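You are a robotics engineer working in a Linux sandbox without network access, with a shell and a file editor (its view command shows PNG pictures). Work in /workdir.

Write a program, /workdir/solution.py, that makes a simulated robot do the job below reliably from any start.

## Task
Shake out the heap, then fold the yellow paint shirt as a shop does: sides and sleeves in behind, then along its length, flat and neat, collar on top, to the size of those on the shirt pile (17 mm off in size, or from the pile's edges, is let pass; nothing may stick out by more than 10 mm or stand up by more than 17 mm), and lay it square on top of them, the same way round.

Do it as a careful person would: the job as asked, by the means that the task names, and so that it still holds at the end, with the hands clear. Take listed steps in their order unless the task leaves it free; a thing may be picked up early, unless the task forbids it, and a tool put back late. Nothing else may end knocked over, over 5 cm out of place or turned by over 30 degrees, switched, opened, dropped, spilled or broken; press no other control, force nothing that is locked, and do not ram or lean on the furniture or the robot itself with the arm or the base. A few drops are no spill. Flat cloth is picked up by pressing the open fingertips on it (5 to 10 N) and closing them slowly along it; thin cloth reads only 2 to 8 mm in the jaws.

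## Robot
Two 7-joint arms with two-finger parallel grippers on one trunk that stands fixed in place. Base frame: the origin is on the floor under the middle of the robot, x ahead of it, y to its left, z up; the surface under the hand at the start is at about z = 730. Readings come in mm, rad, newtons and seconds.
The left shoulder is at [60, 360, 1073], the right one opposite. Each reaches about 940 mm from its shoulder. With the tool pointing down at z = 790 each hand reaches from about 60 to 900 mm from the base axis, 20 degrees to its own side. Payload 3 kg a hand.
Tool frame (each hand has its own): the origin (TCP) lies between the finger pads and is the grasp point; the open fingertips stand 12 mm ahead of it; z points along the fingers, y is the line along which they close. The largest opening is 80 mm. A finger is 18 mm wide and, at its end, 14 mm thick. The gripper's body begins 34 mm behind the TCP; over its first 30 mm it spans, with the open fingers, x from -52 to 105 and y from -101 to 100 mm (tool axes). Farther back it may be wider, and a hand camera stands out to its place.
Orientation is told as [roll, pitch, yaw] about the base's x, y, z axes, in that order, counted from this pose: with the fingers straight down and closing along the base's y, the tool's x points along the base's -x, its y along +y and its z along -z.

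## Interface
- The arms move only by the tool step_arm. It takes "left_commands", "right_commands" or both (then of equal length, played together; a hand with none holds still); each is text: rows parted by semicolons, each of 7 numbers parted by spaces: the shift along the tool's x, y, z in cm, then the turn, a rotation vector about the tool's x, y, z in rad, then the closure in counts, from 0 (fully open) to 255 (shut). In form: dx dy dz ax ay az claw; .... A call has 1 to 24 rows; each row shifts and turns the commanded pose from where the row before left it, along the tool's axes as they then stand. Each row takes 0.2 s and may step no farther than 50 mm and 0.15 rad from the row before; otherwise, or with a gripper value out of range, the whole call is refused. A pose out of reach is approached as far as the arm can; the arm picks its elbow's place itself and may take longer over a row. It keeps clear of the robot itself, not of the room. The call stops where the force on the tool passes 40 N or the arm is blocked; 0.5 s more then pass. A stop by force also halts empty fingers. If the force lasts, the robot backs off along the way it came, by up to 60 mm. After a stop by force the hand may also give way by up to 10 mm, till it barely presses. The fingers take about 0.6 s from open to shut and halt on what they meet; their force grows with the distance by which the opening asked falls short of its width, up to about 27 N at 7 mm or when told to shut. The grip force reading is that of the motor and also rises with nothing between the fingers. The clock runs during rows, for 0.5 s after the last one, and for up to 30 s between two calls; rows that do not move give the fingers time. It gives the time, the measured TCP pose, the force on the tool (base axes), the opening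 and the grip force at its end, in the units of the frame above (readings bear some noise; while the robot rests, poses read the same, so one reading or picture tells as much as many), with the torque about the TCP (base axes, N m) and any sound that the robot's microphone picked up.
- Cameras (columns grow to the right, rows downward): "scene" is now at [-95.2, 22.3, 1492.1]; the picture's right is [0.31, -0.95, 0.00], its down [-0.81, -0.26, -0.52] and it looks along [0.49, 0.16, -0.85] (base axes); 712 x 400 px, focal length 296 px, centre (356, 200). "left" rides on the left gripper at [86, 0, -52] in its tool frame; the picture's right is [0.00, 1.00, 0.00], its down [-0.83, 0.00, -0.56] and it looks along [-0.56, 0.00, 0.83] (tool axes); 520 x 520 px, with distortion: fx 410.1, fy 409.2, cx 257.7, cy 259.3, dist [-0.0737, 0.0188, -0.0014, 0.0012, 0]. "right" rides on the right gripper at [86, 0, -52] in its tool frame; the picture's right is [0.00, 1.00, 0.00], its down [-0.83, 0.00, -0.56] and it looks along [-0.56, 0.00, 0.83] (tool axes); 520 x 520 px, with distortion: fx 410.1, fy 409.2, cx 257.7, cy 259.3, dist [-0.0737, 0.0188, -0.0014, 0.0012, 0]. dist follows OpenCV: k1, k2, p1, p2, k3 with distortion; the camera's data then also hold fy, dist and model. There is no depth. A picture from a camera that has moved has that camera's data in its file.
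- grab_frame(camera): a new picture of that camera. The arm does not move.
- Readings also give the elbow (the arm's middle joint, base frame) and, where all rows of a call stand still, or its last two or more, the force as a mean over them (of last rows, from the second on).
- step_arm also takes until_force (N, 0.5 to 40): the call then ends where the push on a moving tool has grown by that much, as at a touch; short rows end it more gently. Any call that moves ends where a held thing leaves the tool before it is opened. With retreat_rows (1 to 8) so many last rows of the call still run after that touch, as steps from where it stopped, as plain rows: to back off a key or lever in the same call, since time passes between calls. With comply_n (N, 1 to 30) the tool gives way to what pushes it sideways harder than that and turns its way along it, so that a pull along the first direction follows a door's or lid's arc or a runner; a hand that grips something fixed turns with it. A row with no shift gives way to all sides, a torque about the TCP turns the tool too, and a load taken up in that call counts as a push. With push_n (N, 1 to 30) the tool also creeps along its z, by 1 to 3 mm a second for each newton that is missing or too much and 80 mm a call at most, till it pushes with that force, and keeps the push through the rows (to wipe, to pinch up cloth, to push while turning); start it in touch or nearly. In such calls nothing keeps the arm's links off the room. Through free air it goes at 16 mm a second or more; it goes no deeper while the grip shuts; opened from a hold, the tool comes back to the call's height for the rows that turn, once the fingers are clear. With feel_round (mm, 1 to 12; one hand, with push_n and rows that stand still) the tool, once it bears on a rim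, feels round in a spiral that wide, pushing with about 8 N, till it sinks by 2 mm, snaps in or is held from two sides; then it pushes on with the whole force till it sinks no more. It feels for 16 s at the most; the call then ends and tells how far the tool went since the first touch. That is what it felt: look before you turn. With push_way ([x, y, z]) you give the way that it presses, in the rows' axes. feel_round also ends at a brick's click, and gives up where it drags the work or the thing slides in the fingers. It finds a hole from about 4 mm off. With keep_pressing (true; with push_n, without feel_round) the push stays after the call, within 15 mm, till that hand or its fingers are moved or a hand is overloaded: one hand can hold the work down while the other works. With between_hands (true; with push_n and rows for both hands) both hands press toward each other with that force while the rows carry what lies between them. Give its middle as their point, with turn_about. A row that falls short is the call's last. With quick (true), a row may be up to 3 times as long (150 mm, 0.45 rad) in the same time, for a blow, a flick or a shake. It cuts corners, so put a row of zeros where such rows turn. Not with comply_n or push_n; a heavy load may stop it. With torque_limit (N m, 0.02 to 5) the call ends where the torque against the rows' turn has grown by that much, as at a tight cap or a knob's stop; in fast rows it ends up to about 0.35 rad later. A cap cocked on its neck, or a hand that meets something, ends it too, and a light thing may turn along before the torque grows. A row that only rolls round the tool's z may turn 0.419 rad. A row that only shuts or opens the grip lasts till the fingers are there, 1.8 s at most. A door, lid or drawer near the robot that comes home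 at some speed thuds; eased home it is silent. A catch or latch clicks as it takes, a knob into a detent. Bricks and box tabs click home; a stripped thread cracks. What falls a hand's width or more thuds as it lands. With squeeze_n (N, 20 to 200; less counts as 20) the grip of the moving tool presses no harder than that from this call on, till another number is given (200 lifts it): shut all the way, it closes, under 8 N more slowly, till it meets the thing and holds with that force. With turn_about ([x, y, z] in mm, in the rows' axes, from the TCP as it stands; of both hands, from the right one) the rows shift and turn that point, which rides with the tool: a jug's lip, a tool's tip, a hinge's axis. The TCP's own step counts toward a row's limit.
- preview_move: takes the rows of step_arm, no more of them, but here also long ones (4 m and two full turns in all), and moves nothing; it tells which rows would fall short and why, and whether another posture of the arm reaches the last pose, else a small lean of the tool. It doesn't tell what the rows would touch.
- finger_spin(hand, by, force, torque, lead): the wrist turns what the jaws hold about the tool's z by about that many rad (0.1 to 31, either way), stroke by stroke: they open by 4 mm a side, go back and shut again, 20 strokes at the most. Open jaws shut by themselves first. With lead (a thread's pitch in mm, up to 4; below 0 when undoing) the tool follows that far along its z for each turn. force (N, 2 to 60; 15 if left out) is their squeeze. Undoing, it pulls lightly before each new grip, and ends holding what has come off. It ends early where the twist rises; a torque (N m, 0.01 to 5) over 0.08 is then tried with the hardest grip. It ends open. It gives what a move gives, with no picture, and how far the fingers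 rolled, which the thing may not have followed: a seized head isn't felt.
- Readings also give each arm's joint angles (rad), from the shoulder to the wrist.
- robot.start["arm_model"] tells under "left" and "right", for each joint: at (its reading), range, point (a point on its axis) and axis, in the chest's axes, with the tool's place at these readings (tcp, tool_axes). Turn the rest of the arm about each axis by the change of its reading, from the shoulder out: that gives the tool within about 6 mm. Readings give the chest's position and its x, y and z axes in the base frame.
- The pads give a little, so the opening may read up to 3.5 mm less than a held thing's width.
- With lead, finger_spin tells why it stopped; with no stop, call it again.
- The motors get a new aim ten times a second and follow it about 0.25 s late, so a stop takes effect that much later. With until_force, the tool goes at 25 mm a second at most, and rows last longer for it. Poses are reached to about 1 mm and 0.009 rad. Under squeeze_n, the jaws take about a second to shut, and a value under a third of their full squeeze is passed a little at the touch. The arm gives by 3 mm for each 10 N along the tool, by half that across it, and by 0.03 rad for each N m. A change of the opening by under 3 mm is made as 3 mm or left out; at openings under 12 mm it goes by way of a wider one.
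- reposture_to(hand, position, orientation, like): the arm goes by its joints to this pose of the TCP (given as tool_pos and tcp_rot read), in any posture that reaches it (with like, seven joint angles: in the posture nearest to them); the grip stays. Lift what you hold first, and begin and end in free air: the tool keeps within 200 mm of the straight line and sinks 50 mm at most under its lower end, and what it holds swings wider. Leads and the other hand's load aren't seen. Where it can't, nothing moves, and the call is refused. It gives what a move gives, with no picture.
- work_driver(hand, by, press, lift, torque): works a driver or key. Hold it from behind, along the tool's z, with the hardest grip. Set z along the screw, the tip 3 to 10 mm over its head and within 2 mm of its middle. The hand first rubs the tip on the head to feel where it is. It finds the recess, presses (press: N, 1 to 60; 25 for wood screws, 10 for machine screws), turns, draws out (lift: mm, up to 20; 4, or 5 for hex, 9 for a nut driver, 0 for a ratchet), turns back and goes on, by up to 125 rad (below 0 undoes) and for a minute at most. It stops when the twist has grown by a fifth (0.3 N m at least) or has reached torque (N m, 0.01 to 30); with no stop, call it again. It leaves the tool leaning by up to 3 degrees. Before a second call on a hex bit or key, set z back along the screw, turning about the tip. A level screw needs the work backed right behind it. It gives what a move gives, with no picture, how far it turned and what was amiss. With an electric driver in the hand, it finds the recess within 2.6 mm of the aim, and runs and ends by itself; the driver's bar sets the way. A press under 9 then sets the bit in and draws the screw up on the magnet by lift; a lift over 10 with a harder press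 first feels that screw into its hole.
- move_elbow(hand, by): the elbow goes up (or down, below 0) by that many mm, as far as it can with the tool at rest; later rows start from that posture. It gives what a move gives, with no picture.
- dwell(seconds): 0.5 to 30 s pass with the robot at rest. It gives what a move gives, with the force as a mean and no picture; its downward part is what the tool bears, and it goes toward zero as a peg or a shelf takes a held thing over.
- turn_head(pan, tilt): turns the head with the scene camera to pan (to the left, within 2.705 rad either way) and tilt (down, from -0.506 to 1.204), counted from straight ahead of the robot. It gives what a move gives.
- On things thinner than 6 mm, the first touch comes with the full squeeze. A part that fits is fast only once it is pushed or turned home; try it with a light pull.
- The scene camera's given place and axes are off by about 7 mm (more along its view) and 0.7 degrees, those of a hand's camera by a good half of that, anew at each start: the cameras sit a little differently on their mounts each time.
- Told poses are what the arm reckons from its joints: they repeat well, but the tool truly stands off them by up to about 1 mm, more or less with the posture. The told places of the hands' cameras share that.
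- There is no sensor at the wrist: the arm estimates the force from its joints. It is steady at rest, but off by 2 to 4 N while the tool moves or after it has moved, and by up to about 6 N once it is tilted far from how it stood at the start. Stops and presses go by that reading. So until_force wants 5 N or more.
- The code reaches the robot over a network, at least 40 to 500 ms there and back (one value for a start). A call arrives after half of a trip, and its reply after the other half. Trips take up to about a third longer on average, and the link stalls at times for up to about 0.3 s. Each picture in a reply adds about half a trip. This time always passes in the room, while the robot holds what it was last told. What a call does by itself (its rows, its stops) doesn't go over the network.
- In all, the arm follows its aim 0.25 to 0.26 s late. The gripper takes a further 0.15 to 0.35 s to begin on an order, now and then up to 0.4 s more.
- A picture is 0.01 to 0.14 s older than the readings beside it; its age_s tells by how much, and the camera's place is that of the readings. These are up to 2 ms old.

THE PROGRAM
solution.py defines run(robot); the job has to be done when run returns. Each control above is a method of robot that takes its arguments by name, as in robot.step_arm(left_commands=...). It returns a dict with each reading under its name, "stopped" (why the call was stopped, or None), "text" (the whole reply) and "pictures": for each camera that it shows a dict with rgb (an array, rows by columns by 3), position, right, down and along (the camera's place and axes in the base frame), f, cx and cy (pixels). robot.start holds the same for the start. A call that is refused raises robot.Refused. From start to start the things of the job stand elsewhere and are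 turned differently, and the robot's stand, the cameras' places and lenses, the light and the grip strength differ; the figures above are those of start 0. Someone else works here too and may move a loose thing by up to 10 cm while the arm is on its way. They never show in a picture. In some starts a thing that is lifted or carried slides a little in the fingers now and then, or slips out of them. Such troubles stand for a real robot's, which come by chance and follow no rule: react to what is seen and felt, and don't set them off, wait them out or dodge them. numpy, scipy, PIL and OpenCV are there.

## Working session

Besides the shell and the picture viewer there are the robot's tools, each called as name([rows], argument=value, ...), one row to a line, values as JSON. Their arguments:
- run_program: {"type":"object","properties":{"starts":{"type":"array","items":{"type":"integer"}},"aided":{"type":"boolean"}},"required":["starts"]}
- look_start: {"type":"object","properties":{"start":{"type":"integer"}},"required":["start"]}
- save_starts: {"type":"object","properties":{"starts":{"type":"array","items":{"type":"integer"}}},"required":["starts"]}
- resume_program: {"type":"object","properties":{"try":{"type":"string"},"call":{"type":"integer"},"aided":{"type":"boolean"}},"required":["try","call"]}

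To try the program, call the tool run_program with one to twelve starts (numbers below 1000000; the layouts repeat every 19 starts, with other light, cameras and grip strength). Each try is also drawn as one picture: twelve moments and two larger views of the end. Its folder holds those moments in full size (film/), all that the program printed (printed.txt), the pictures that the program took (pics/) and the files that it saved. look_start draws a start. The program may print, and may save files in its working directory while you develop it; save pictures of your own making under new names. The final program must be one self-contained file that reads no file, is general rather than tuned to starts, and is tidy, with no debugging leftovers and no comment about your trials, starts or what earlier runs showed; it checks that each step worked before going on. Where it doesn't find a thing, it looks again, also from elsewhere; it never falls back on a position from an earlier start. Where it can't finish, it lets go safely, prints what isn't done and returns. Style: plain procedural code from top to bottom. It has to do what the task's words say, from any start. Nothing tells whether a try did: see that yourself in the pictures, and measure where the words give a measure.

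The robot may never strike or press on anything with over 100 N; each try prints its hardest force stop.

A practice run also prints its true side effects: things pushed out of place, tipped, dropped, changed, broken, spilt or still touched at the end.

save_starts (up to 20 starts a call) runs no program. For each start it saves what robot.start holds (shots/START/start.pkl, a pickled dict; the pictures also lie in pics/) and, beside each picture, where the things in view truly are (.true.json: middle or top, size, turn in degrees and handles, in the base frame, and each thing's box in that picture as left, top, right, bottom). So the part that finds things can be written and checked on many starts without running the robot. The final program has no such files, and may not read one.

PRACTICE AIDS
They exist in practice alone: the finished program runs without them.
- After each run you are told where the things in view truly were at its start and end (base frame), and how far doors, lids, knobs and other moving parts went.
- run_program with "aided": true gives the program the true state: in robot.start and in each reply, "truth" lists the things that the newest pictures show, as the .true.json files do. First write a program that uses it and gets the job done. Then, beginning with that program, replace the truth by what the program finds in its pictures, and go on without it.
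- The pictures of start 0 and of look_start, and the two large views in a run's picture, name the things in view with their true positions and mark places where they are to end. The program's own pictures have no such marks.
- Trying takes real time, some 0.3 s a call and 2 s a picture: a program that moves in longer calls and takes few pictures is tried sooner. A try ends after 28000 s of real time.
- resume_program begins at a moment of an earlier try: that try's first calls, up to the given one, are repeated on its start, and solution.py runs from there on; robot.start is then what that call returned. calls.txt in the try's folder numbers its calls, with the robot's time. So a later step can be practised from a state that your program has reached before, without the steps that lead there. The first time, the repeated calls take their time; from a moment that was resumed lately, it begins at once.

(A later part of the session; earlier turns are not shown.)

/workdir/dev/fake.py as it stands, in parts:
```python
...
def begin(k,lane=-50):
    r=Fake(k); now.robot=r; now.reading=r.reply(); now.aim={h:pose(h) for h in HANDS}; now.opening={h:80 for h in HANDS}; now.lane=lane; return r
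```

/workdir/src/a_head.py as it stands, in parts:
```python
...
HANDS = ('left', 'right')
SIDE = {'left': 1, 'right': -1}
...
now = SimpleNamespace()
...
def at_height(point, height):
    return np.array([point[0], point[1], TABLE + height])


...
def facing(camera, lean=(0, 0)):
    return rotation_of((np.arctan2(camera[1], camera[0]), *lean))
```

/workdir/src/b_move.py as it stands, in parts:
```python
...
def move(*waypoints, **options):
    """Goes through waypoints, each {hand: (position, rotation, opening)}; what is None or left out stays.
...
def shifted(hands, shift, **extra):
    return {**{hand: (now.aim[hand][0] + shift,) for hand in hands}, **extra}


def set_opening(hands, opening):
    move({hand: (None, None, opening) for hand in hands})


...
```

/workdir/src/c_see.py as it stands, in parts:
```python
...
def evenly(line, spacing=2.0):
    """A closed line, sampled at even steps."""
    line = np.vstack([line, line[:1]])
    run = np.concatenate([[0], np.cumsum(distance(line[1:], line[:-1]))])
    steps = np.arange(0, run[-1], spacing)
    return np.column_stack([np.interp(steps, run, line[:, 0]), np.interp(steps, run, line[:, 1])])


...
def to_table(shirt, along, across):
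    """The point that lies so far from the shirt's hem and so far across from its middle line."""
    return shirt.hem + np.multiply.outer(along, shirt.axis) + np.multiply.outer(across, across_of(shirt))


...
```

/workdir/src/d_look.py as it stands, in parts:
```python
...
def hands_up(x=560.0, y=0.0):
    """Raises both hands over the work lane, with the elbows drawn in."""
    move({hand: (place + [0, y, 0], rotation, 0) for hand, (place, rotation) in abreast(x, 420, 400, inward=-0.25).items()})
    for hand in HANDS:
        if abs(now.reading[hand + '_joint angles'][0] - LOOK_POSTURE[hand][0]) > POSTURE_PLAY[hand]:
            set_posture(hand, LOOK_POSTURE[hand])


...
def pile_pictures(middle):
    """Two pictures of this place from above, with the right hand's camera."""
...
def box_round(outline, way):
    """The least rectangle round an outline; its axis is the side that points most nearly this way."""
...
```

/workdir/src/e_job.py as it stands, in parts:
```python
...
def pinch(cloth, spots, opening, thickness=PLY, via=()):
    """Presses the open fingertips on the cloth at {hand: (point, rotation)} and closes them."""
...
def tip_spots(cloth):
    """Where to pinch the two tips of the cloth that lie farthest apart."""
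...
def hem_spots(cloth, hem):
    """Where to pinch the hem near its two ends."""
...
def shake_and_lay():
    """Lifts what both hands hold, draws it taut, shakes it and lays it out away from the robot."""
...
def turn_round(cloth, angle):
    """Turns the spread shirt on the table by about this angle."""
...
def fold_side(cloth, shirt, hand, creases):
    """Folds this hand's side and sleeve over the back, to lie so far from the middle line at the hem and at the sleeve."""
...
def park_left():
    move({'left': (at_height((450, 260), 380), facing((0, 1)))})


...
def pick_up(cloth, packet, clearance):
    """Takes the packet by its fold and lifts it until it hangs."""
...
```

```bash
cd /workdir && cat dev/fake.py dev/synth.py /tmp/t4.py dev/mk.sh dev/logtail.py dev/snaps.py dev/guard.py dev/res8.py dev/mkres.py dev/looks.py dev/mont.py dev/v8.py; ls; ls tries 2>/dev/null | head -100
```

```text
import pickle
def chain(model, q):
    R, t = np.eye(3), np.array([0, 0, 1073.0]); P, A = [], []
    for p, a, d in zip(model['point'], model['axis'], np.asarray(q)-model['at']):
        P.append(R@p+t); A.append(R@a); T = turn(np.asarray(a)*d)
        t = t+R@(p-T@p); R = R@T
    P, A = np.array(P), np.array(A); tcp = R@model['tcp']+t
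    return tcp, R@np.array(model['tool_axes']).T, np.vstack([np.cross(A, tcp-P).T/1000, A.T]), P
def ik(model,q,p,R,n=8):
    q=np.array(q,float); lim=np.array(model['range'])
    for _ in range(n):
        t,Q,J,P=chain(model,q); e=np.concatenate([(p-t)/1000,Rotation.from_matrix(R@Q.T).as_rotvec()])
        if np.linalg.norm(e)<2e-4: break
        dq=J.T@np.linalg.solve(J@J.T+1e-4*np.eye(6),e); dq*=min(1,0.15/abs(dq).max()); q=np.clip(q+dq,lim[:,0],lim[:,1])
    t,Q,J,P=chain(model,q)
    return q,np.linalg.norm(p-t),Rotation.from_matrix(R@Q.T).magnitude(),P
def segs(model,q):
    t,Q,J,P=chain(model,q)
    u=np.linspace(0,1,25)[:,None]
    return P[3]+(P[5]-P[3])*u, t-Q[:,2]*(60+200*u), P[1]+(P[3]-P[1])*u
def gap(M,ql,qr):
    a,b=segs(M['left'],ql),segs(M['right'],qr)
    return min(np.linalg.norm(x[:,None]-y,axis=2).min() for x in a for y in b)
class Fake:
    class Refused(Exception): pass
    def __init__(s,k):
        s.start=pickle.load(open(f'/workdir/shots/{k}/start.pkl','rb'))
        s.M={h:{k:np.array(v) for k,v in m.items()} for h,m in s.start['arm_model'].items()}
        s.q={h:np.array(s.start[h+'_joint angles']) for h in HANDS}; s.cmd={h:chain(s.M[h],s.q[h])[:2] for h in HANDS}; s.w={h:80 for h in HANDS}; s.t=0; s.trace=[]; s.verbose=True
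    def reply(s,text=''):
        r={'stopped':None,'text':text,'time_s':s.t}
        for h in HANDS:
            t,Q,J,P=chain(s.M[h],s.q[h]); r[h+'_tool_pos']=t; r[h+'_tcp_rot']=Rotation.from_matrix(Q@FINGERS_DOWN).as_euler('xyz'); r[h+'_force']=[0,0,8 if t[2]<760 else 0]; r[h+'_width']=max(s.w[h],4); r[h+'_joint angles']=s.q[h]; r[h+'_elbow']=P[3]
        return r
    def step_arm(s,**k):
        info=''; n=0; Qs={h:[] for h in HANDS}
        for h in HANDS:
            if h+'_commands' not in k: continue
            rows=[np.array(r.split(),float) for r in k[h+'_commands'].split(';')]; n=len(rows); assert n<=24
            worst=0; ey=[]; marg=9; dqm=0
            for r in rows:
                m=3 if k.get('quick') else 1
                assert np.linalg.norm(r[:3])<=5*m and np.linalg.norm(r[3:6])<=0.15*m and 0<=r[6]<=255,r
                p,R=s.cmd[h]; q0=s.q[h]
                for f in (1/3,2/3,1): s.q[h],e,a,P=ik(s.M[h],s.q[h],p+R@r[:3]*10*f,R@turn(r[3:6]*f))
                s.cmd[h]=p+R@r[:3]*10,R@turn(r[3:6]); s.w[h]=80*(1-r[6]/255); worst=max(worst,e+a*200); ey.append(P[3]); Qs[h].append(s.q[h]); dqm=max(dqm,abs(s.q[h]-q0).max())
                lim=s.M[h]['range']; marg=min(marg,np.minimum(s.q[h]-lim[:,0],lim[:,1]-s.q[h]).min())
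            ey=np.array(ey); s.trace.append((h,worst,ey[:,1].max(),marg,999))
            info+=f" | {h[0]} {np.round(s.cmd[h][0]).astype(int)} err{worst:.0f} ey{ey[:,1].min():.0f}..{ey[:,1].max():.0f} ex{ey[:,0].min():.0f} m{marg:.2f} dq{dqm:.2f} q{np.round(s.q[h],1)}"
        s.t+=0.2*n+0.7
        g=min(gap(s.M,*[Qs[h][i] if Qs[h] else s.q[h] for h in HANDS]) for i in range(n)); info=f'gap{g:.0f}'+info; s.trace[-1]=(*s.trace[-1][:4],g)
        if s.verbose: print(f'{s.t:5.1f}',info)
        return s.reply()
    def reposture_to(s,hand,position,orientation,like):
        R=Rotation.from_euler('xyz',orientation).as_matrix()@FINGERS_DOWN
        s.q[hand]=ik(s.M[hand],like,np.array(position),R,100)[0]; s.cmd[hand]=np.array(position),R
        if s.verbose: print('   reposture',hand,np.round(s.q[hand],2))
        return s.reply()
    def __getattr__(s,n): return lambda **k: s.reply()
def begin(k,lane=-50):
    r=Fake(k); now.robot=r; now.reading=r.reply(); now.aim={h:pose(h) for h in HANDS}; now.opening={h:80 for h in HANDS}; now.lane=lane; return r
PILES={0:(666,-536,8),1:(652,-419,30),2:(574,-487,30),3:(726,-529,34),4:(647,-500,13),5:(544,-453,-10),6:(708,-500,0),7:(691,-539,-15),8:(820,-499,11),9:(592,-507,33),10:(583,-479,0),11:(641,-417,-20),12:(457,-577,-15),13:(663,-508,20),14:(638,-514,0),15:(784,-509,-25),16:(749,-610,10),17:(518,-565,30),18:(620,-492,0)}
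def syn(poly,sh):
    o=evenly(to_table(sh,*np.array(poly,float).T)); corner=np.array([180.,-460]); patch=np.zeros((840,760),np.uint8); cv2.fillPoly(patch,[(o-corner).astype(np.int32)],1)
    return SimpleNamespace(outline=o,corner=corner,patch=patch,middle=o.mean(0))
def dry_job(k,Q,front,pile=None):
    global look, check_unmoved, check_hold
    check_unmoved=lambda *a:None; check_hold=lambda *a:None
    now.front=front; end=max(745,front+410)
    a=np.radians(PILES[k][2]); pile=pile or SimpleNamespace(middle=np.array(PILES[k][:2],float),axis=np.array([np.cos(a),np.sin(a)]),length=229,width=189,height=42)
    sh=SimpleNamespace(hem=np.array([end+25.,now.lane]),axis=np.array([-1.,0])) if not Q else SimpleNamespace(hem=np.array([end-385.,now.lane]),axis=np.array([1.,0]))
    L=[(0,160),(255,160),(270,205),(360,205),(430,55)]; R=[(u,-v) for u,v in L[::-1]]
    states=[syn([(0,110),(410,110),(430,73)]+[(u,v+18) for u,v in R],sh),syn([(0,92),(410,92),(430,55),(430,-55),(410,-92),(0,-92)],sh),syn([(185,92),(410,92),(410,-92),(185,-92)],sh)]
    def look():
        hands_up(); return states.pop(0)
    heap=syn([(0,0),(90,-140),(170,-130),(140,40),(40,110),(-5,100)],SimpleNamespace(hem=np.array([front+100.,now.lane+70]),axis=np.array([1.,0])))
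    def step(n,f,*a):
        dbg('==',n)
        try: return f(*a)
        except Setback as e: dbg('SETBACK',n,e); set_opening(HANDS,30); move(shifted(HANDS,[0,0,60])); hands_up()
    step('r1',lambda:(pinch(heap,tip_grips(heap),50),shake_and_lay(0))); hands_up()
    c=syn(L+R,sh)
    step('r2',lambda:(pinch(c,edge_grips(c,to_table(sh,np.zeros(2),np.array([160,-160])),sh.axis,BITE),WIDE),shake_and_lay(0))); hands_up()
    step('s1',fold_side,c,sh,1,[92,92],0); c=look()
    step('s2',fold_side,c,sh,-1,[75,75],6); c=look()
    step('len',fold_length,c,box_round(c.outline,sh.axis),227); c=syn([(185,92),(410,92),(410,-92),(185,-92)],sh)
    step('stack',stack,c,box_round(c.outline,sh.axis),pile)
import sys
for f in ('src/a_head.py','src/b_move.py','src/c_see.py','src/d_look.py','src/e_job.py','dev/fake.py','dev/synth.py'): exec(open(f).read())
np.set_printoptions(precision=1,suppress=True,linewidth=250)
FR={15:360,3:310,8:310,13:310,16:310,1:260,6:260,18:260}
picture_from=lambda *a:None
def one(k,Q,lane,verbose):
    global dbg
    r=begin(k,-40); r.verbose=verbose; marks=[]
    def dbg(*a):
        marks.append((a[1],len(r.trace)))
        if verbose: print(*a)
    dbg('==','cal')
    for height, span, heading, lean in ((320, 420, 2.97, 0.0), (190, 400, 1.57, 0.1), (270, 330, 0.57, 0.2)):
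        cameras = {hand: np.array([np.cos(heading), side * np.sin(heading)]) for hand, side in SIDE.items()}
        move({hand: (at_height((620, side * span / 2 - 50), height), facing(cameras[hand], lean * cameras[hand])) for hand, side in SIDE.items()})
    hands_up(); now.lane=lane; dbg('==','pile'); pile_pictures(np.array(PILES[k][:2],float)); hands_up()
    dry_job(k,Q,FR.get(k,210)); dbg('==','insp'); pile_pictures(np.array(PILES[k][:2],float))
    marks.append(('',len(r.trace))); out=''
    for (n,a),(_,b) in zip(marks,marks[1:]):
        T=r.trace[a:b]; e=max(t[1] for t in T); ey=max([t[2] for t in T if t[0]=='left']+[0]); m=min(t[3] for t in T)
        g=min(t[4] for t in T); out+=f' {n}:'+(f'G{g:.0f} ' if g<150 else '')+(f'ERR{e:.0f} ' if e>3 else '')+(f'EY{ey:.0f} ' if ey>385 else '')+(f'M{m:.2f}' if m<0.12 else '')
    print(k,Q,lane,f't{r.t:.0f}',out)
if len(sys.argv)>1: one(int(sys.argv[1]),int(sys.argv[2]),float(sys.argv[3]),True)
else:
    for k in range(19): one(k,k in(0,3,16,12,8,7),(-60,10)[k in (5,11,18,10,14)],False)
#!/bin/bash
# usage: mk.sh files...  : development build
cd /workdir; cat src/[a-e]_*.py "$@" dev/guard.py > solution.py; python -m py_compile solution.py


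# ================================================================ development only
import time, pickle, traceback
T0 = time.time(); COUNT = [0, 0]
np.set_printoptions(precision=1, suppress=True, linewidth=220)
IDS = {608839: 0, 407568: 1, 534032: 2, 601611: 3, 640289: 4, 409057: 5, 490482: 6, 527770: 7, 612360: 8, 589675: 9, 581996: 10, 478564: 11, 581303: 12, 508332: 13, 583512: 14, 549209: 15, 620863: 16, 516627: 17, 650941: 18}
def layout(robot):
    key = robot.start['left_tool_pos'][0]+robot.start['right_tool_pos'][0]*1000
    return IDS[min(IDS, key=lambda k: abs(k-key))]
def dbg(*a):
    with open('log.txt', 'a') as f: print(*a, file=f)
def brief(o):
    if isinstance(o, SimpleNamespace): return {k: (np.round(np.asarray(v, float), 3 if k in ('axis', 'stitch', 'inward') else 1).tolist()) for k, v in vars(o).items() if np.isscalar(v) or (isinstance(v, np.ndarray) and v.size < 5)}
    if isinstance(o, (tuple, list)): return [brief(v) for v in o]
    return o
_call = call
def call(control, **a):
    r = _call(control, **a); COUNT[0] += 1; R = now.reading
    who = [f.name for f in traceback.extract_stack()[-9:-1] if f.name not in ('move', 'play', 'wrapped', 'run', 'call', '<module>', '<listcomp>')]
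    dbg(f"[{COUNT[0]}] t={R['time_s']} real={time.time()-T0:.0f} {control} {a.get('camera', '')} {'>'.join(who[-3:])}")
    if control != 'grab_frame':
        for h in HANDS:
            if control != 'step_arm' or h+'_commands' in a:
                dbg('    ', h[0], R[h+'_tool_pos'], 'aim', now.aim[h][0], 'F', R[h+'_force'], 'w', R[h+'_width'], 'q', np.round(R[h+'_joint angles'], 1), 'ey', R[h+'_elbow'][1])
    for l in r['text'].split('\n'):
        if not l.startswith(('taken', 'stops so', 'left_', 'right_', 'chest', 'head', 'time_s', 'left joints', 'right joints')) and 'so far: 0 N' not in l: dbg('     !', l[:300])
    for th in r.get('truth', []):
        if 'yellow' in th['name']: dbg('     T', *[f'{k}={np.array(v).astype(int).tolist() if k != "lies_open" else v}' for k, v in th.items() if k in ('top_z', 'own_corners', 'lies_open', 'neck')])
    return r
def keep(name, pics, *rest):
    COUNT[1] += 1
    pickle.dump((pics, now.reading.get('truth'), *rest), open(f'{COUNT[1]:02d}_{name}.pkl', 'wb')); dbg('KEEP', COUNT[1], name)
def traced(name):
    f = globals()[name]
    def wrapped(*a, **k):
        r = f(*a, **k)
        if name == 'map_cloth': keep('look', a[0], a[1], a[2])
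        if name == 'pile_pictures': keep('pile', r, a[0]); dbg('TRUTH', now.reading.get('truth')); return r
        dbg('RES', name, brief(r[:2]) if name == 'straight_edges' else brief(r)); return r
    globals()[name] = wrapped
for _n in ('map_cloth', 'pile_pictures', 'straight_edges', 'fit_body', 'box_round', 'read_pile', 'spot_pile', 'reach_across'): traced(_n)
def snap(tag, hands):
    for h in hands:
        p = picture_from(h); cv2.imwrite(f's{COUNT[0]:03d}_{tag}_{h}.jpg', p['rgb'][..., ::-1])
_pinch, _let_go = pinch, let_go
def pinch(cloth, grips, *a, **k):
    _pinch(cloth, grips, *a, **k); snap('pinch', grips)
def let_go(hands, *a, **k):
    snap('held', hands); _let_go(hands, *a, **k); snap('free', hands)

_run = run
def run(robot):
    try: _run(robot)
    except Exception as e:
        dbg('CRASH', traceback.format_exc()); print('CRASH', repr(e)[:150])
SAVED = {'008_start25': {'cams': {'left': [[89.76, -4.98, -54.23], [-0.00062, 1.0, -0.00344], [-0.82714, -0.00238, -0.56195], [-0.56196, 0.00256, 0.82713]], 'right': [[90.14, -1.17, -54.08], [-0.00063, 1.00001, 7e-05], [-0.82324, -0.00047, -0.56774], [-0.56764, -0.00042, 0.82325]]}, 'front': 250.0, 'lane': -60.0, 'pile': {'middle': [729.6893310546875, -508.1351013183594], 'axis': [0.9863939237544378, 0.16439898777159279], 'length': 220.62344360351562, 'width': 180.0168914794922, 'height': 35.0}}, '008_start30': {'cams': {'left': [[87.98, -1.12, -55.71], [-0.00148, 1.0, 3e-05], [-0.82778, -0.00117, -0.56104], [-0.56103, -0.00084, 0.82779]], 'right': [[88.96, -2.63, -50.96], [0.00759, 0.99993, -0.00963], [-0.82859, 0.00087, -0.5598], [-0.55975, 0.0123, 0.82854]]}, 'front': 199.0, 'lane': 10.0, 'pile': {'middle': [632.10205078125, -425.85589599609375], 'axis': [0.9444967940796583, 0.32852063249246266], 'length': 221.1354522705078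, 'width': 181.79510498046875, 'height': 35.0}}, '008_start31': {'cams': {'left': [[88.61, -2.62, -53.51], [0.00074, 1.0, -0.00356], [-0.83174, -0.00141, -0.55507], [-0.55507, 0.00341, 0.83173]], 'right': [[82.46, -2.64, -51.94], [0.00391, 1.0, 0.00294], [-0.82825, 0.0049, -0.56028], [-0.56028, -0.00026, 0.82827]]}, 'front': 202.0, 'lane': -60.0, 'pile': {'middle': [464.9053955078125, -575.432373046875], 'axis': [0.9557790044704236, -0.2940858626549838], 'length': 219.90272521972656, 'width': 180.1276092529297, 'height': 35.0}}}

def picture_from(camera, reply=None):
    picture = (reply or call('grab_frame', camera=camera))['pictures'][camera]
    if camera not in HANDS: return picture
    t, R = pose(camera); c = np.array(now.cams[camera]) @ R.T
    return {**picture, 'tool': (t, R), 'opening': now.reading[camera + '_width'], 'position': t + c[0], 'right': c[1], 'down': c[2], 'along': c[3]}
def resumed(robot, name):
    s = SAVED[name]; now.robot, now.reading, now.cams, now.lane, now.front = robot, robot.start, s['cams'], s['lane'], s['front']
    now.aim = {hand: pose(hand) for hand in HANDS}
    now.opening = {h: (0 if robot.start[h + '_width'] < 9 else robot.start[h + '_width']) for h in HANDS}
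    dbg('RESUMED', name, robot.start['time_s'], time.ctime())
    return SimpleNamespace(**{k: np.array(v) if isinstance(v, list) else v for k, v in s['pile'].items()})
def state(tag):
    for th in now.reading.get('truth', []):
        if 'yellow' in th['name']: dbg('STATE', tag, *[f'{k}={np.array(v).astype(int).tolist() if k != "lies_open" else v}' for k, v in th.items() if k in ('top_z', 'centre', 'own_corners', 'lies_open', 'neck')])
def graze(tag, hand, target, way, far=230, height=95):
    """a low view of target, looking along way"""
    way = np.array(way, float); R = facing(-way, 0.55 * way)
    cam = at_height(np.array(target) - far * way, height + 45)
    move({hand: (at_height(now.aim[hand][0], max(150, now.aim[hand][0][2] - TABLE)),)}, {hand: (cam - R @ CAMERA_AT + [0, 0, 60], R, 80)}, {hand: (cam - R @ CAMERA_AT,)})
    snap(tag, [hand]); move(shifted([hand], np.array([0, 0, 100])))

"""prints dev code that restores the calibration and pile of earlier tries; keyed by the joint readings at resume"""
import sys,pickle,glob,numpy as np
ns={}
exec(''.join(open(f).read() for f in sorted(glob.glob('/workdir/src/[a-e]_*.py'))),ns)
out={}
for d in sys.argv[1:]:
    pics,truth,mid,z=pickle.load(open(f'/workdir/runs/{d}/01_look.pkl','rb')); cams={}
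    for h,p in zip(('left','right'),pics):
        t,R=p['tool']; cams[h]=[np.round(R.T@(p['position']-t),2).tolist()]+[np.round(R.T@p[k],5).tolist() for k in ('right','down','along')]
    ns['survey'](ns['map_cloth'](pics,mid,z))
    pp=pickle.load(open(sorted(glob.glob(f'/workdir/runs/{d}/*_pile.pkl'))[0],'rb')); pile=ns['read_pile'](pp[0],pp[2])
    tray=[t for t in pp[1] if 'purple' in t['name']][0]
    out[d]=dict(cams=cams,front=float(ns['now'].front),lane=ns['now'].lane,pile={k:np.asarray(v).tolist() for k,v in vars(pile).items()})
print('SAVED =',out)
print('''
def picture_from(camera, reply=None):
    picture = (reply or call('grab_frame', camera=camera))['pictures'][camera]
    if camera not in HANDS: return picture
    t, R = pose(camera); c = np.array(now.cams[camera]) @ R.T
    return {**picture, 'tool': (t, R), 'opening': now.reading[camera + '_width'], 'position': t + c[0], 'right': c[1], 'down': c[2], 'along': c[3]}
def resumed(robot, name):
    s = SAVED[name]; now.robot, now.reading, now.cams, now.lane, now.front = robot, robot.start, s['cams'], s['lane'], s['front']
    now.aim = {hand: pose(hand) for hand in HANDS}
    now.opening = {h: (0 if robot.start[h + '_width'] < 9 else robot.start[h + '_width']) for h in HANDS}
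    dbg('RESUMED', name, robot.start['time_s'], time.ctime())
    return SimpleNamespace(**{k: np.array(v) if isinstance(v, list) else v for k, v in s['pile'].items()})
def state(tag):
    for th in now.reading.get('truth', []):
        if 'yellow' in th['name']: dbg('STATE', tag, *[f'{k}={np.array(v).astype(int).tolist() if k != "lies_open" else v}' for k, v in th.items() if k in ('top_z', 'centre', 'own_corners', 'lies_open', 'neck')])
def graze(tag, hand, target, way, far=230, height=95):
    """a low view of target, looking along way"""
    way = np.array(way, float); R = facing(-way, 0.55 * way)
    cam = at_height(np.array(target) - far * way, height + 45)
    move({hand: (at_height(now.aim[hand][0], max(150, now.aim[hand][0][2] - TABLE)),)}, {hand: (cam - R @ CAMERA_AT + [0, 0, 60], R, 80)}, {hand: (cam - R @ CAMERA_AT,)})
    snap(tag, [hand]); move(shifted([hand], np.array([0, 0, 100])))
''')
"""usage: looks.py out run starts... : one row of top views per start"""
import pickle,glob,sys,cv2,numpy as np
from PIL import Image
ns={}
exec(''.join(open(f).read() for f in sorted(glob.glob('/workdir/src/[a-e]_*.py'))),ns)
def top(pics,mid,z,size=(560,520),k=None):
    corner=np.round(np.subtract(mid,np.divide(size,2)))
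    m=[ns['from_above'](p,corner,size,z) for p in pics]
    if k is not None: c=m[k][0]
    else:
        w=[s[...,None]*1.0 for _,s in m]; c=sum(a*b for (a,_),b in zip(m,w))/np.maximum(sum(w),1e-3)
    return np.ascontiguousarray(np.rot90(np.clip(c*205,0,255).astype(np.uint8)[::-1],1))
if __name__=='__main__':
    out,run,scale,first=sys.argv[1],sys.argv[2],float(sys.argv[3]),int(sys.argv[4]); rows=[]
    for s in sys.argv[5:]:
        row=[]
        fs=sorted(glob.glob(f'/workdir/runs/{run}_start{s}/[0-9]*.pkl'))
        for f in fs[first:]:
            d=pickle.load(open(f,'rb'))
            if 'look' in f:
                c=ns['map_cloth'](d[0],d[2],d[3]); im=top(d[0],c.middle if c else d[2],733,k=0)
            else: im=top(d[0],d[2],775,k=0)
            im=cv2.resize(im,None,fx=scale,fy=scale,interpolation=cv2.INTER_AREA)
            cv2.putText(im,f'{s}:{f[-11:-4]}',(3,14),0,0.5,(0,0,255),1); row.append(im)
        if row: rows.append(np.hstack(row))
    W=max(r.shape[1] for r in rows)
    Image.fromarray(np.vstack([np.pad(r,((0,0),(0,W-r.shape[1]),(0,0))) for r in rows])).save(out)
import sys,cv2,numpy as np
out=sys.argv[1]; cols=int(sys.argv[2]); h=int(sys.argv[3]); fs=sys.argv[4:]
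ims=[]
for f in fs:
    im=cv2.imread(f); s=h/im.shape[0]; im=cv2.resize(im,None,fx=s,fy=s,interpolation=cv2.INTER_AREA if s<1 else cv2.INTER_CUBIC)
    p=f.split('/'); cv2.putText(im,(p[-3][:12]+' ' if len(p)>2 and p[-3][:1].isdigit() else '')+p[-1][:-4],(3,14),0,0.45,(0,0,255),1)
    ims.append(im)
rows=[np.hstack(ims[i:i+cols]) for i in range(0,len(ims),cols)]
W=max(r.shape[1] for r in rows)
cv2.imwrite(out,np.vstack([np.pad(r,((0,0),(0,W-r.shape[1]),(0,0))) for r in rows]))
SIDE_MISS, FLAT, ROUNDS = 999, (8, 24), 5
VAR = {2: dict(SIDE_SWEEP=0, HEM_SWEEP=0, END_SWEEP=0), 4: dict(ARCH=0.6), 5: dict(SIDE_OPENING=50, SIDE_BITE=36, HEM_OPENING=54, HEM_BITE=40),
       6: dict(STATIONS=(24, 350)), 7: dict(STATIONS=(45, 300)), 9: dict(CLEAR=-1), 10: dict(CLEAR=9), 11: dict(SIDE_SWEEP=20, HEM_SWEEP=20, END_SWEEP=20),
       12: dict(END_BITE=46, END_OPENING=70)}
_job = run
def run(robot):
    k = layout(robot); dbg('LAYOUT', k, VAR.get(k)); globals().update(VAR.get(k, {}))
    _job(robot)
__pycache__
dev
pics
runs
shots
solution.py
src
start0
```

```bash
cd /workdir && cat > dev/synth.py <<'EOF'
PILES={0:(666,-536,8),1:(652,-419,30),2:(574,-487,30),3:(726,-529,34),4:(647,-500,13),5:(544,-453,-10),6:(708,-500,0),7:(691,-539,-15),8:(820,-499,11),9:(592,-507,33),10:(583,-479,0),11:(641,-417,-20),12:(457,-577,-15),13:(663,-508,20),14:(638,-514,0),15:(784,-509,-25),16:(749,-610,10),17:(518,-565,30),18:(620,-492,0)}
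def syn(poly,sh):
    o=evenly(to_table(sh,*np.array(poly,float).T)); corner=np.array([180.,-460]); patch=np.zeros((840,760),np.uint8); cv2.fillPoly(patch,[(o-corner).astype(np.int32)],1)
    return SimpleNamespace(outline=o,corner=corner,patch=patch,middle=o.mean(0),blots=0)
def dry_job(k,front,tilt=0.0):
    global look, check_unmoved, check_hold, read_shirt, measure_pile, read_pile
    check_unmoved=lambda *a:None; check_hold=lambda *a:None
    now.front=front; end=max(690,front+425)
    a=np.radians(PILES[k][2]); pile=SimpleNamespace(middle=np.array(PILES[k][:2],float),axis=np.array([np.cos(a),np.sin(a)]),length=221,width=181,height=35)
    sh=SimpleNamespace(hem=np.array([end+22.,now.lane]),axis=-np.array([np.cos(tilt),np.sin(tilt)]))
    L=[(0,160),(255,160),(270,205),(325,235),(360,205),(430,55)]; R=[(u,-v) for u,v in L[::-1]]
    def step(n,f,*a):
        dbg('==',n)
        try: return f(*a)
        except Setback as e: dbg('SETBACK',n,e); print('SETBACK',n,e); set_opening(HANDS,30); move(shifted(HANDS,[0,0,60])); hands_up()
    heap=syn([(0,0),(90,-140),(170,-130),(140,40),(40,110),(-5,100)],SimpleNamespace(hem=np.array([front+100.,now.lane+70]),axis=np.array([1.,0])))
    step('r1',lambda:(pinch(heap,tip_spots(heap),50),shake_and_lay(),hands_up()))
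    near=SimpleNamespace(hem=np.array([end-400.,now.lane]),axis=np.array([1.,0])); c=syn(L+R,near)
    hem=lambda s:SimpleNamespace(ends=to_table(s,np.zeros(2),np.array([160,-160])),inward=s.axis)
    step('r2',lambda:(pinch(c,hem_spots(c,hem(near)),38),shake_and_lay(),hands_up()))
    c=syn(L+R,sh)
    step('turn',lambda:(turn_round(c,3.1),hands_up()))
    step('r3',lambda:(pinch(c,hem_spots(c,hem(sh)),38),shake_and_lay(),hands_up()))
    def read_shirt(): hands_up(); return c,None,sh
    step('slv',draw_out_sleeves,sh)
    step('s1',lambda:(fold_side(c,sh,'left',np.array([86,92])),hands_up()))
    step('s2',lambda:(fold_side(c,sh,'right',np.array([86,92])),hands_up()))
    c=syn([(0,86),(410,92),(430,55),(430,-55),(410,-92),(0,-86)],sh); p=syn([(215,92),(430,92),(430,-92),(215,-92)],sh)
    def look(h=0): hands_up(); return p
    step('len',fold_length,c,box_round(c.outline,sh.axis),215)
    packet=box_round(p.outline,sh.axis)
    def measure_pile(): pile_pictures(pile.middle); return pile
    def read_pile(pics,mid): return now.route[-1]
    berth=step('fetch',fetch_pile,packet); route=[(np.round(r.middle).astype(int).tolist(),round(np.degrees(np.arctan2(r.axis[1],r.axis[0])))) for r in now.route]
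    berth=berth or now.route[-1]
    step('pick',lambda:(hands_up(),pick_up(p,packet,35)))
    step('lay',lay_on,berth,227)
    step('insp',lambda:(park_left(),pile_pictures(berth.middle)))
    step('ret',return_pile)
    step('insp2',pile_pictures,pile.middle)
    return route
EOF
cat > /tmp/t4.py <<'EOF'
import sys
for f in ('src/a_head.py','src/b_move.py','src/c_see.py','src/d_look.py','src/e_job.py','dev/fake.py','dev/synth.py'): exec(open(f).read())
np.set_printoptions(precision=1,suppress=True,linewidth=250)
FR={15:360,3:310,8:310,13:310,16:310,1:260,6:260,18:260}
picture_from=lambda *a:None
def one(k,lane,verbose):
    global dbg
    r=begin(k,-40); r.verbose=verbose; marks=[]
    def dbg(*a):
        if a[0]=='==': marks.append((a[1],len(r.trace)))
        if verbose: print(*a)
    dbg('==','cal')
    for height, span, heading, lean in ((320, 420, 2.97, 0.0), (190, 400, 1.57, 0.1), (270, 330, 0.57, 0.2)):
        cameras = {hand: np.array([np.cos(heading), side * np.sin(heading)]) for hand, side in SIDE.items()}
        move({hand: (at_height((620, side * span / 2 - 50), height), facing(cameras[hand], lean * cameras[hand])) for hand, side in SIDE.items()})
    hands_up(); now.lane=lane; dbg('==','pile'); pile_pictures(np.array(PILES[k][:2],float)); hands_up()
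    route=dry_job(k,FR.get(k,210)-10)
    marks.append(('',len(r.trace))); out=''
    for (n,a),(_,b) in zip(marks,marks[1:]):
        T=r.trace[a:b]; e=max(t[1] for t in T); ey=max([t[2] for t in T if t[0]=='left']+[0]); m=min(t[3] for t in T)
        g=min(t[4] for t in T); o=(f'G{g:.0f} ' if g<130 else '')+(f'ERR{e:.0f} ' if e>3 else '')+(f'EY{ey:.0f} ' if ey>400 else '')+(f'M{m:.2f}' if m<0.12 else '')
        if o: out+=f' {n}:'+o
    print(k,lane,f't{r.t:.0f}',out,route,flush=True)
if len(sys.argv)>1: one(int(sys.argv[1]),float(sys.argv[2]),True)
else:
    for k in range(19): one(k,(-55,20)[k in (5,11,18,10,14)],False)
EOF
time python /tmp/t4.py
```

```text
0 -55 t248  r2:ERR30 M0.00 slv:M0.08 s1:ERR531 M0.00 len:M0.09 lay:ERR50 M0.00 insp:M0.10 [([666, -536], 8), ([585, -290], 1)]
1 -55 t245  r2:ERR30 M0.00 slv:M0.08 s1:ERR531 M0.00 len:M0.09 lay:ERR36 M0.00 [([652, -419], 30), ([597, -290], 2)]
2 -55 t246  r2:ERR30 M0.00 slv:M0.08 s1:ERR532 M0.00 len:M0.09 lay:ERR98 M0.00 insp:ERR18 M0.00 [([574, -487], 30), ([554, -290], 0)]
3 -55 t251  r1:ERR5  r2:ERR5 M0.05 r3:ERR5  slv:ERR38 M0.00 s1:ERR533 M0.00 s2:ERR653 M0.00 lay:ERR42 M0.00 insp:M0.12 [([726, -529], 34), ([591, -290], 2)]
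4 -55 t245  r2:ERR29 EY406 M0.00 slv:M0.08 s1:ERR531 M0.00 len:M0.09 lay:ERR49 M0.00 insp:M0.10 [([647, -500], 13), ([585, -290], 2)]Traceback (most recent call last):
  File "/tmp/t4.py", line 26, in <module>
    for k in range(19): one(k,(-55,20)[k in (5,11,18,10,14)],False)
                        ~~~^^^^^^^^^^^^^^^^^^^^^^^^^^^^^^^^^^^^^^^^
  File "/tmp/t4.py", line 17, in one
    route=dry_job(k,FR.get(k,210)-10)
  File "<string>", line 39, in dry_job
  File "<string>", line 14, in step
  File "<string>", line 342, in return_pile
  File "<string>", line 302, in push_pile
  File "<string>", line 65, in move
  File "<string>", line 36, in play
  File "<string>", line 4, in call
  File "<string>", line 43, in step_arm
AssertionError: [-19.1  15.7  30.6  -1.1  -0.3  -0.2   0. ]

real	1m33.359s
user	1m33.134s
sys	0m0.135s
```

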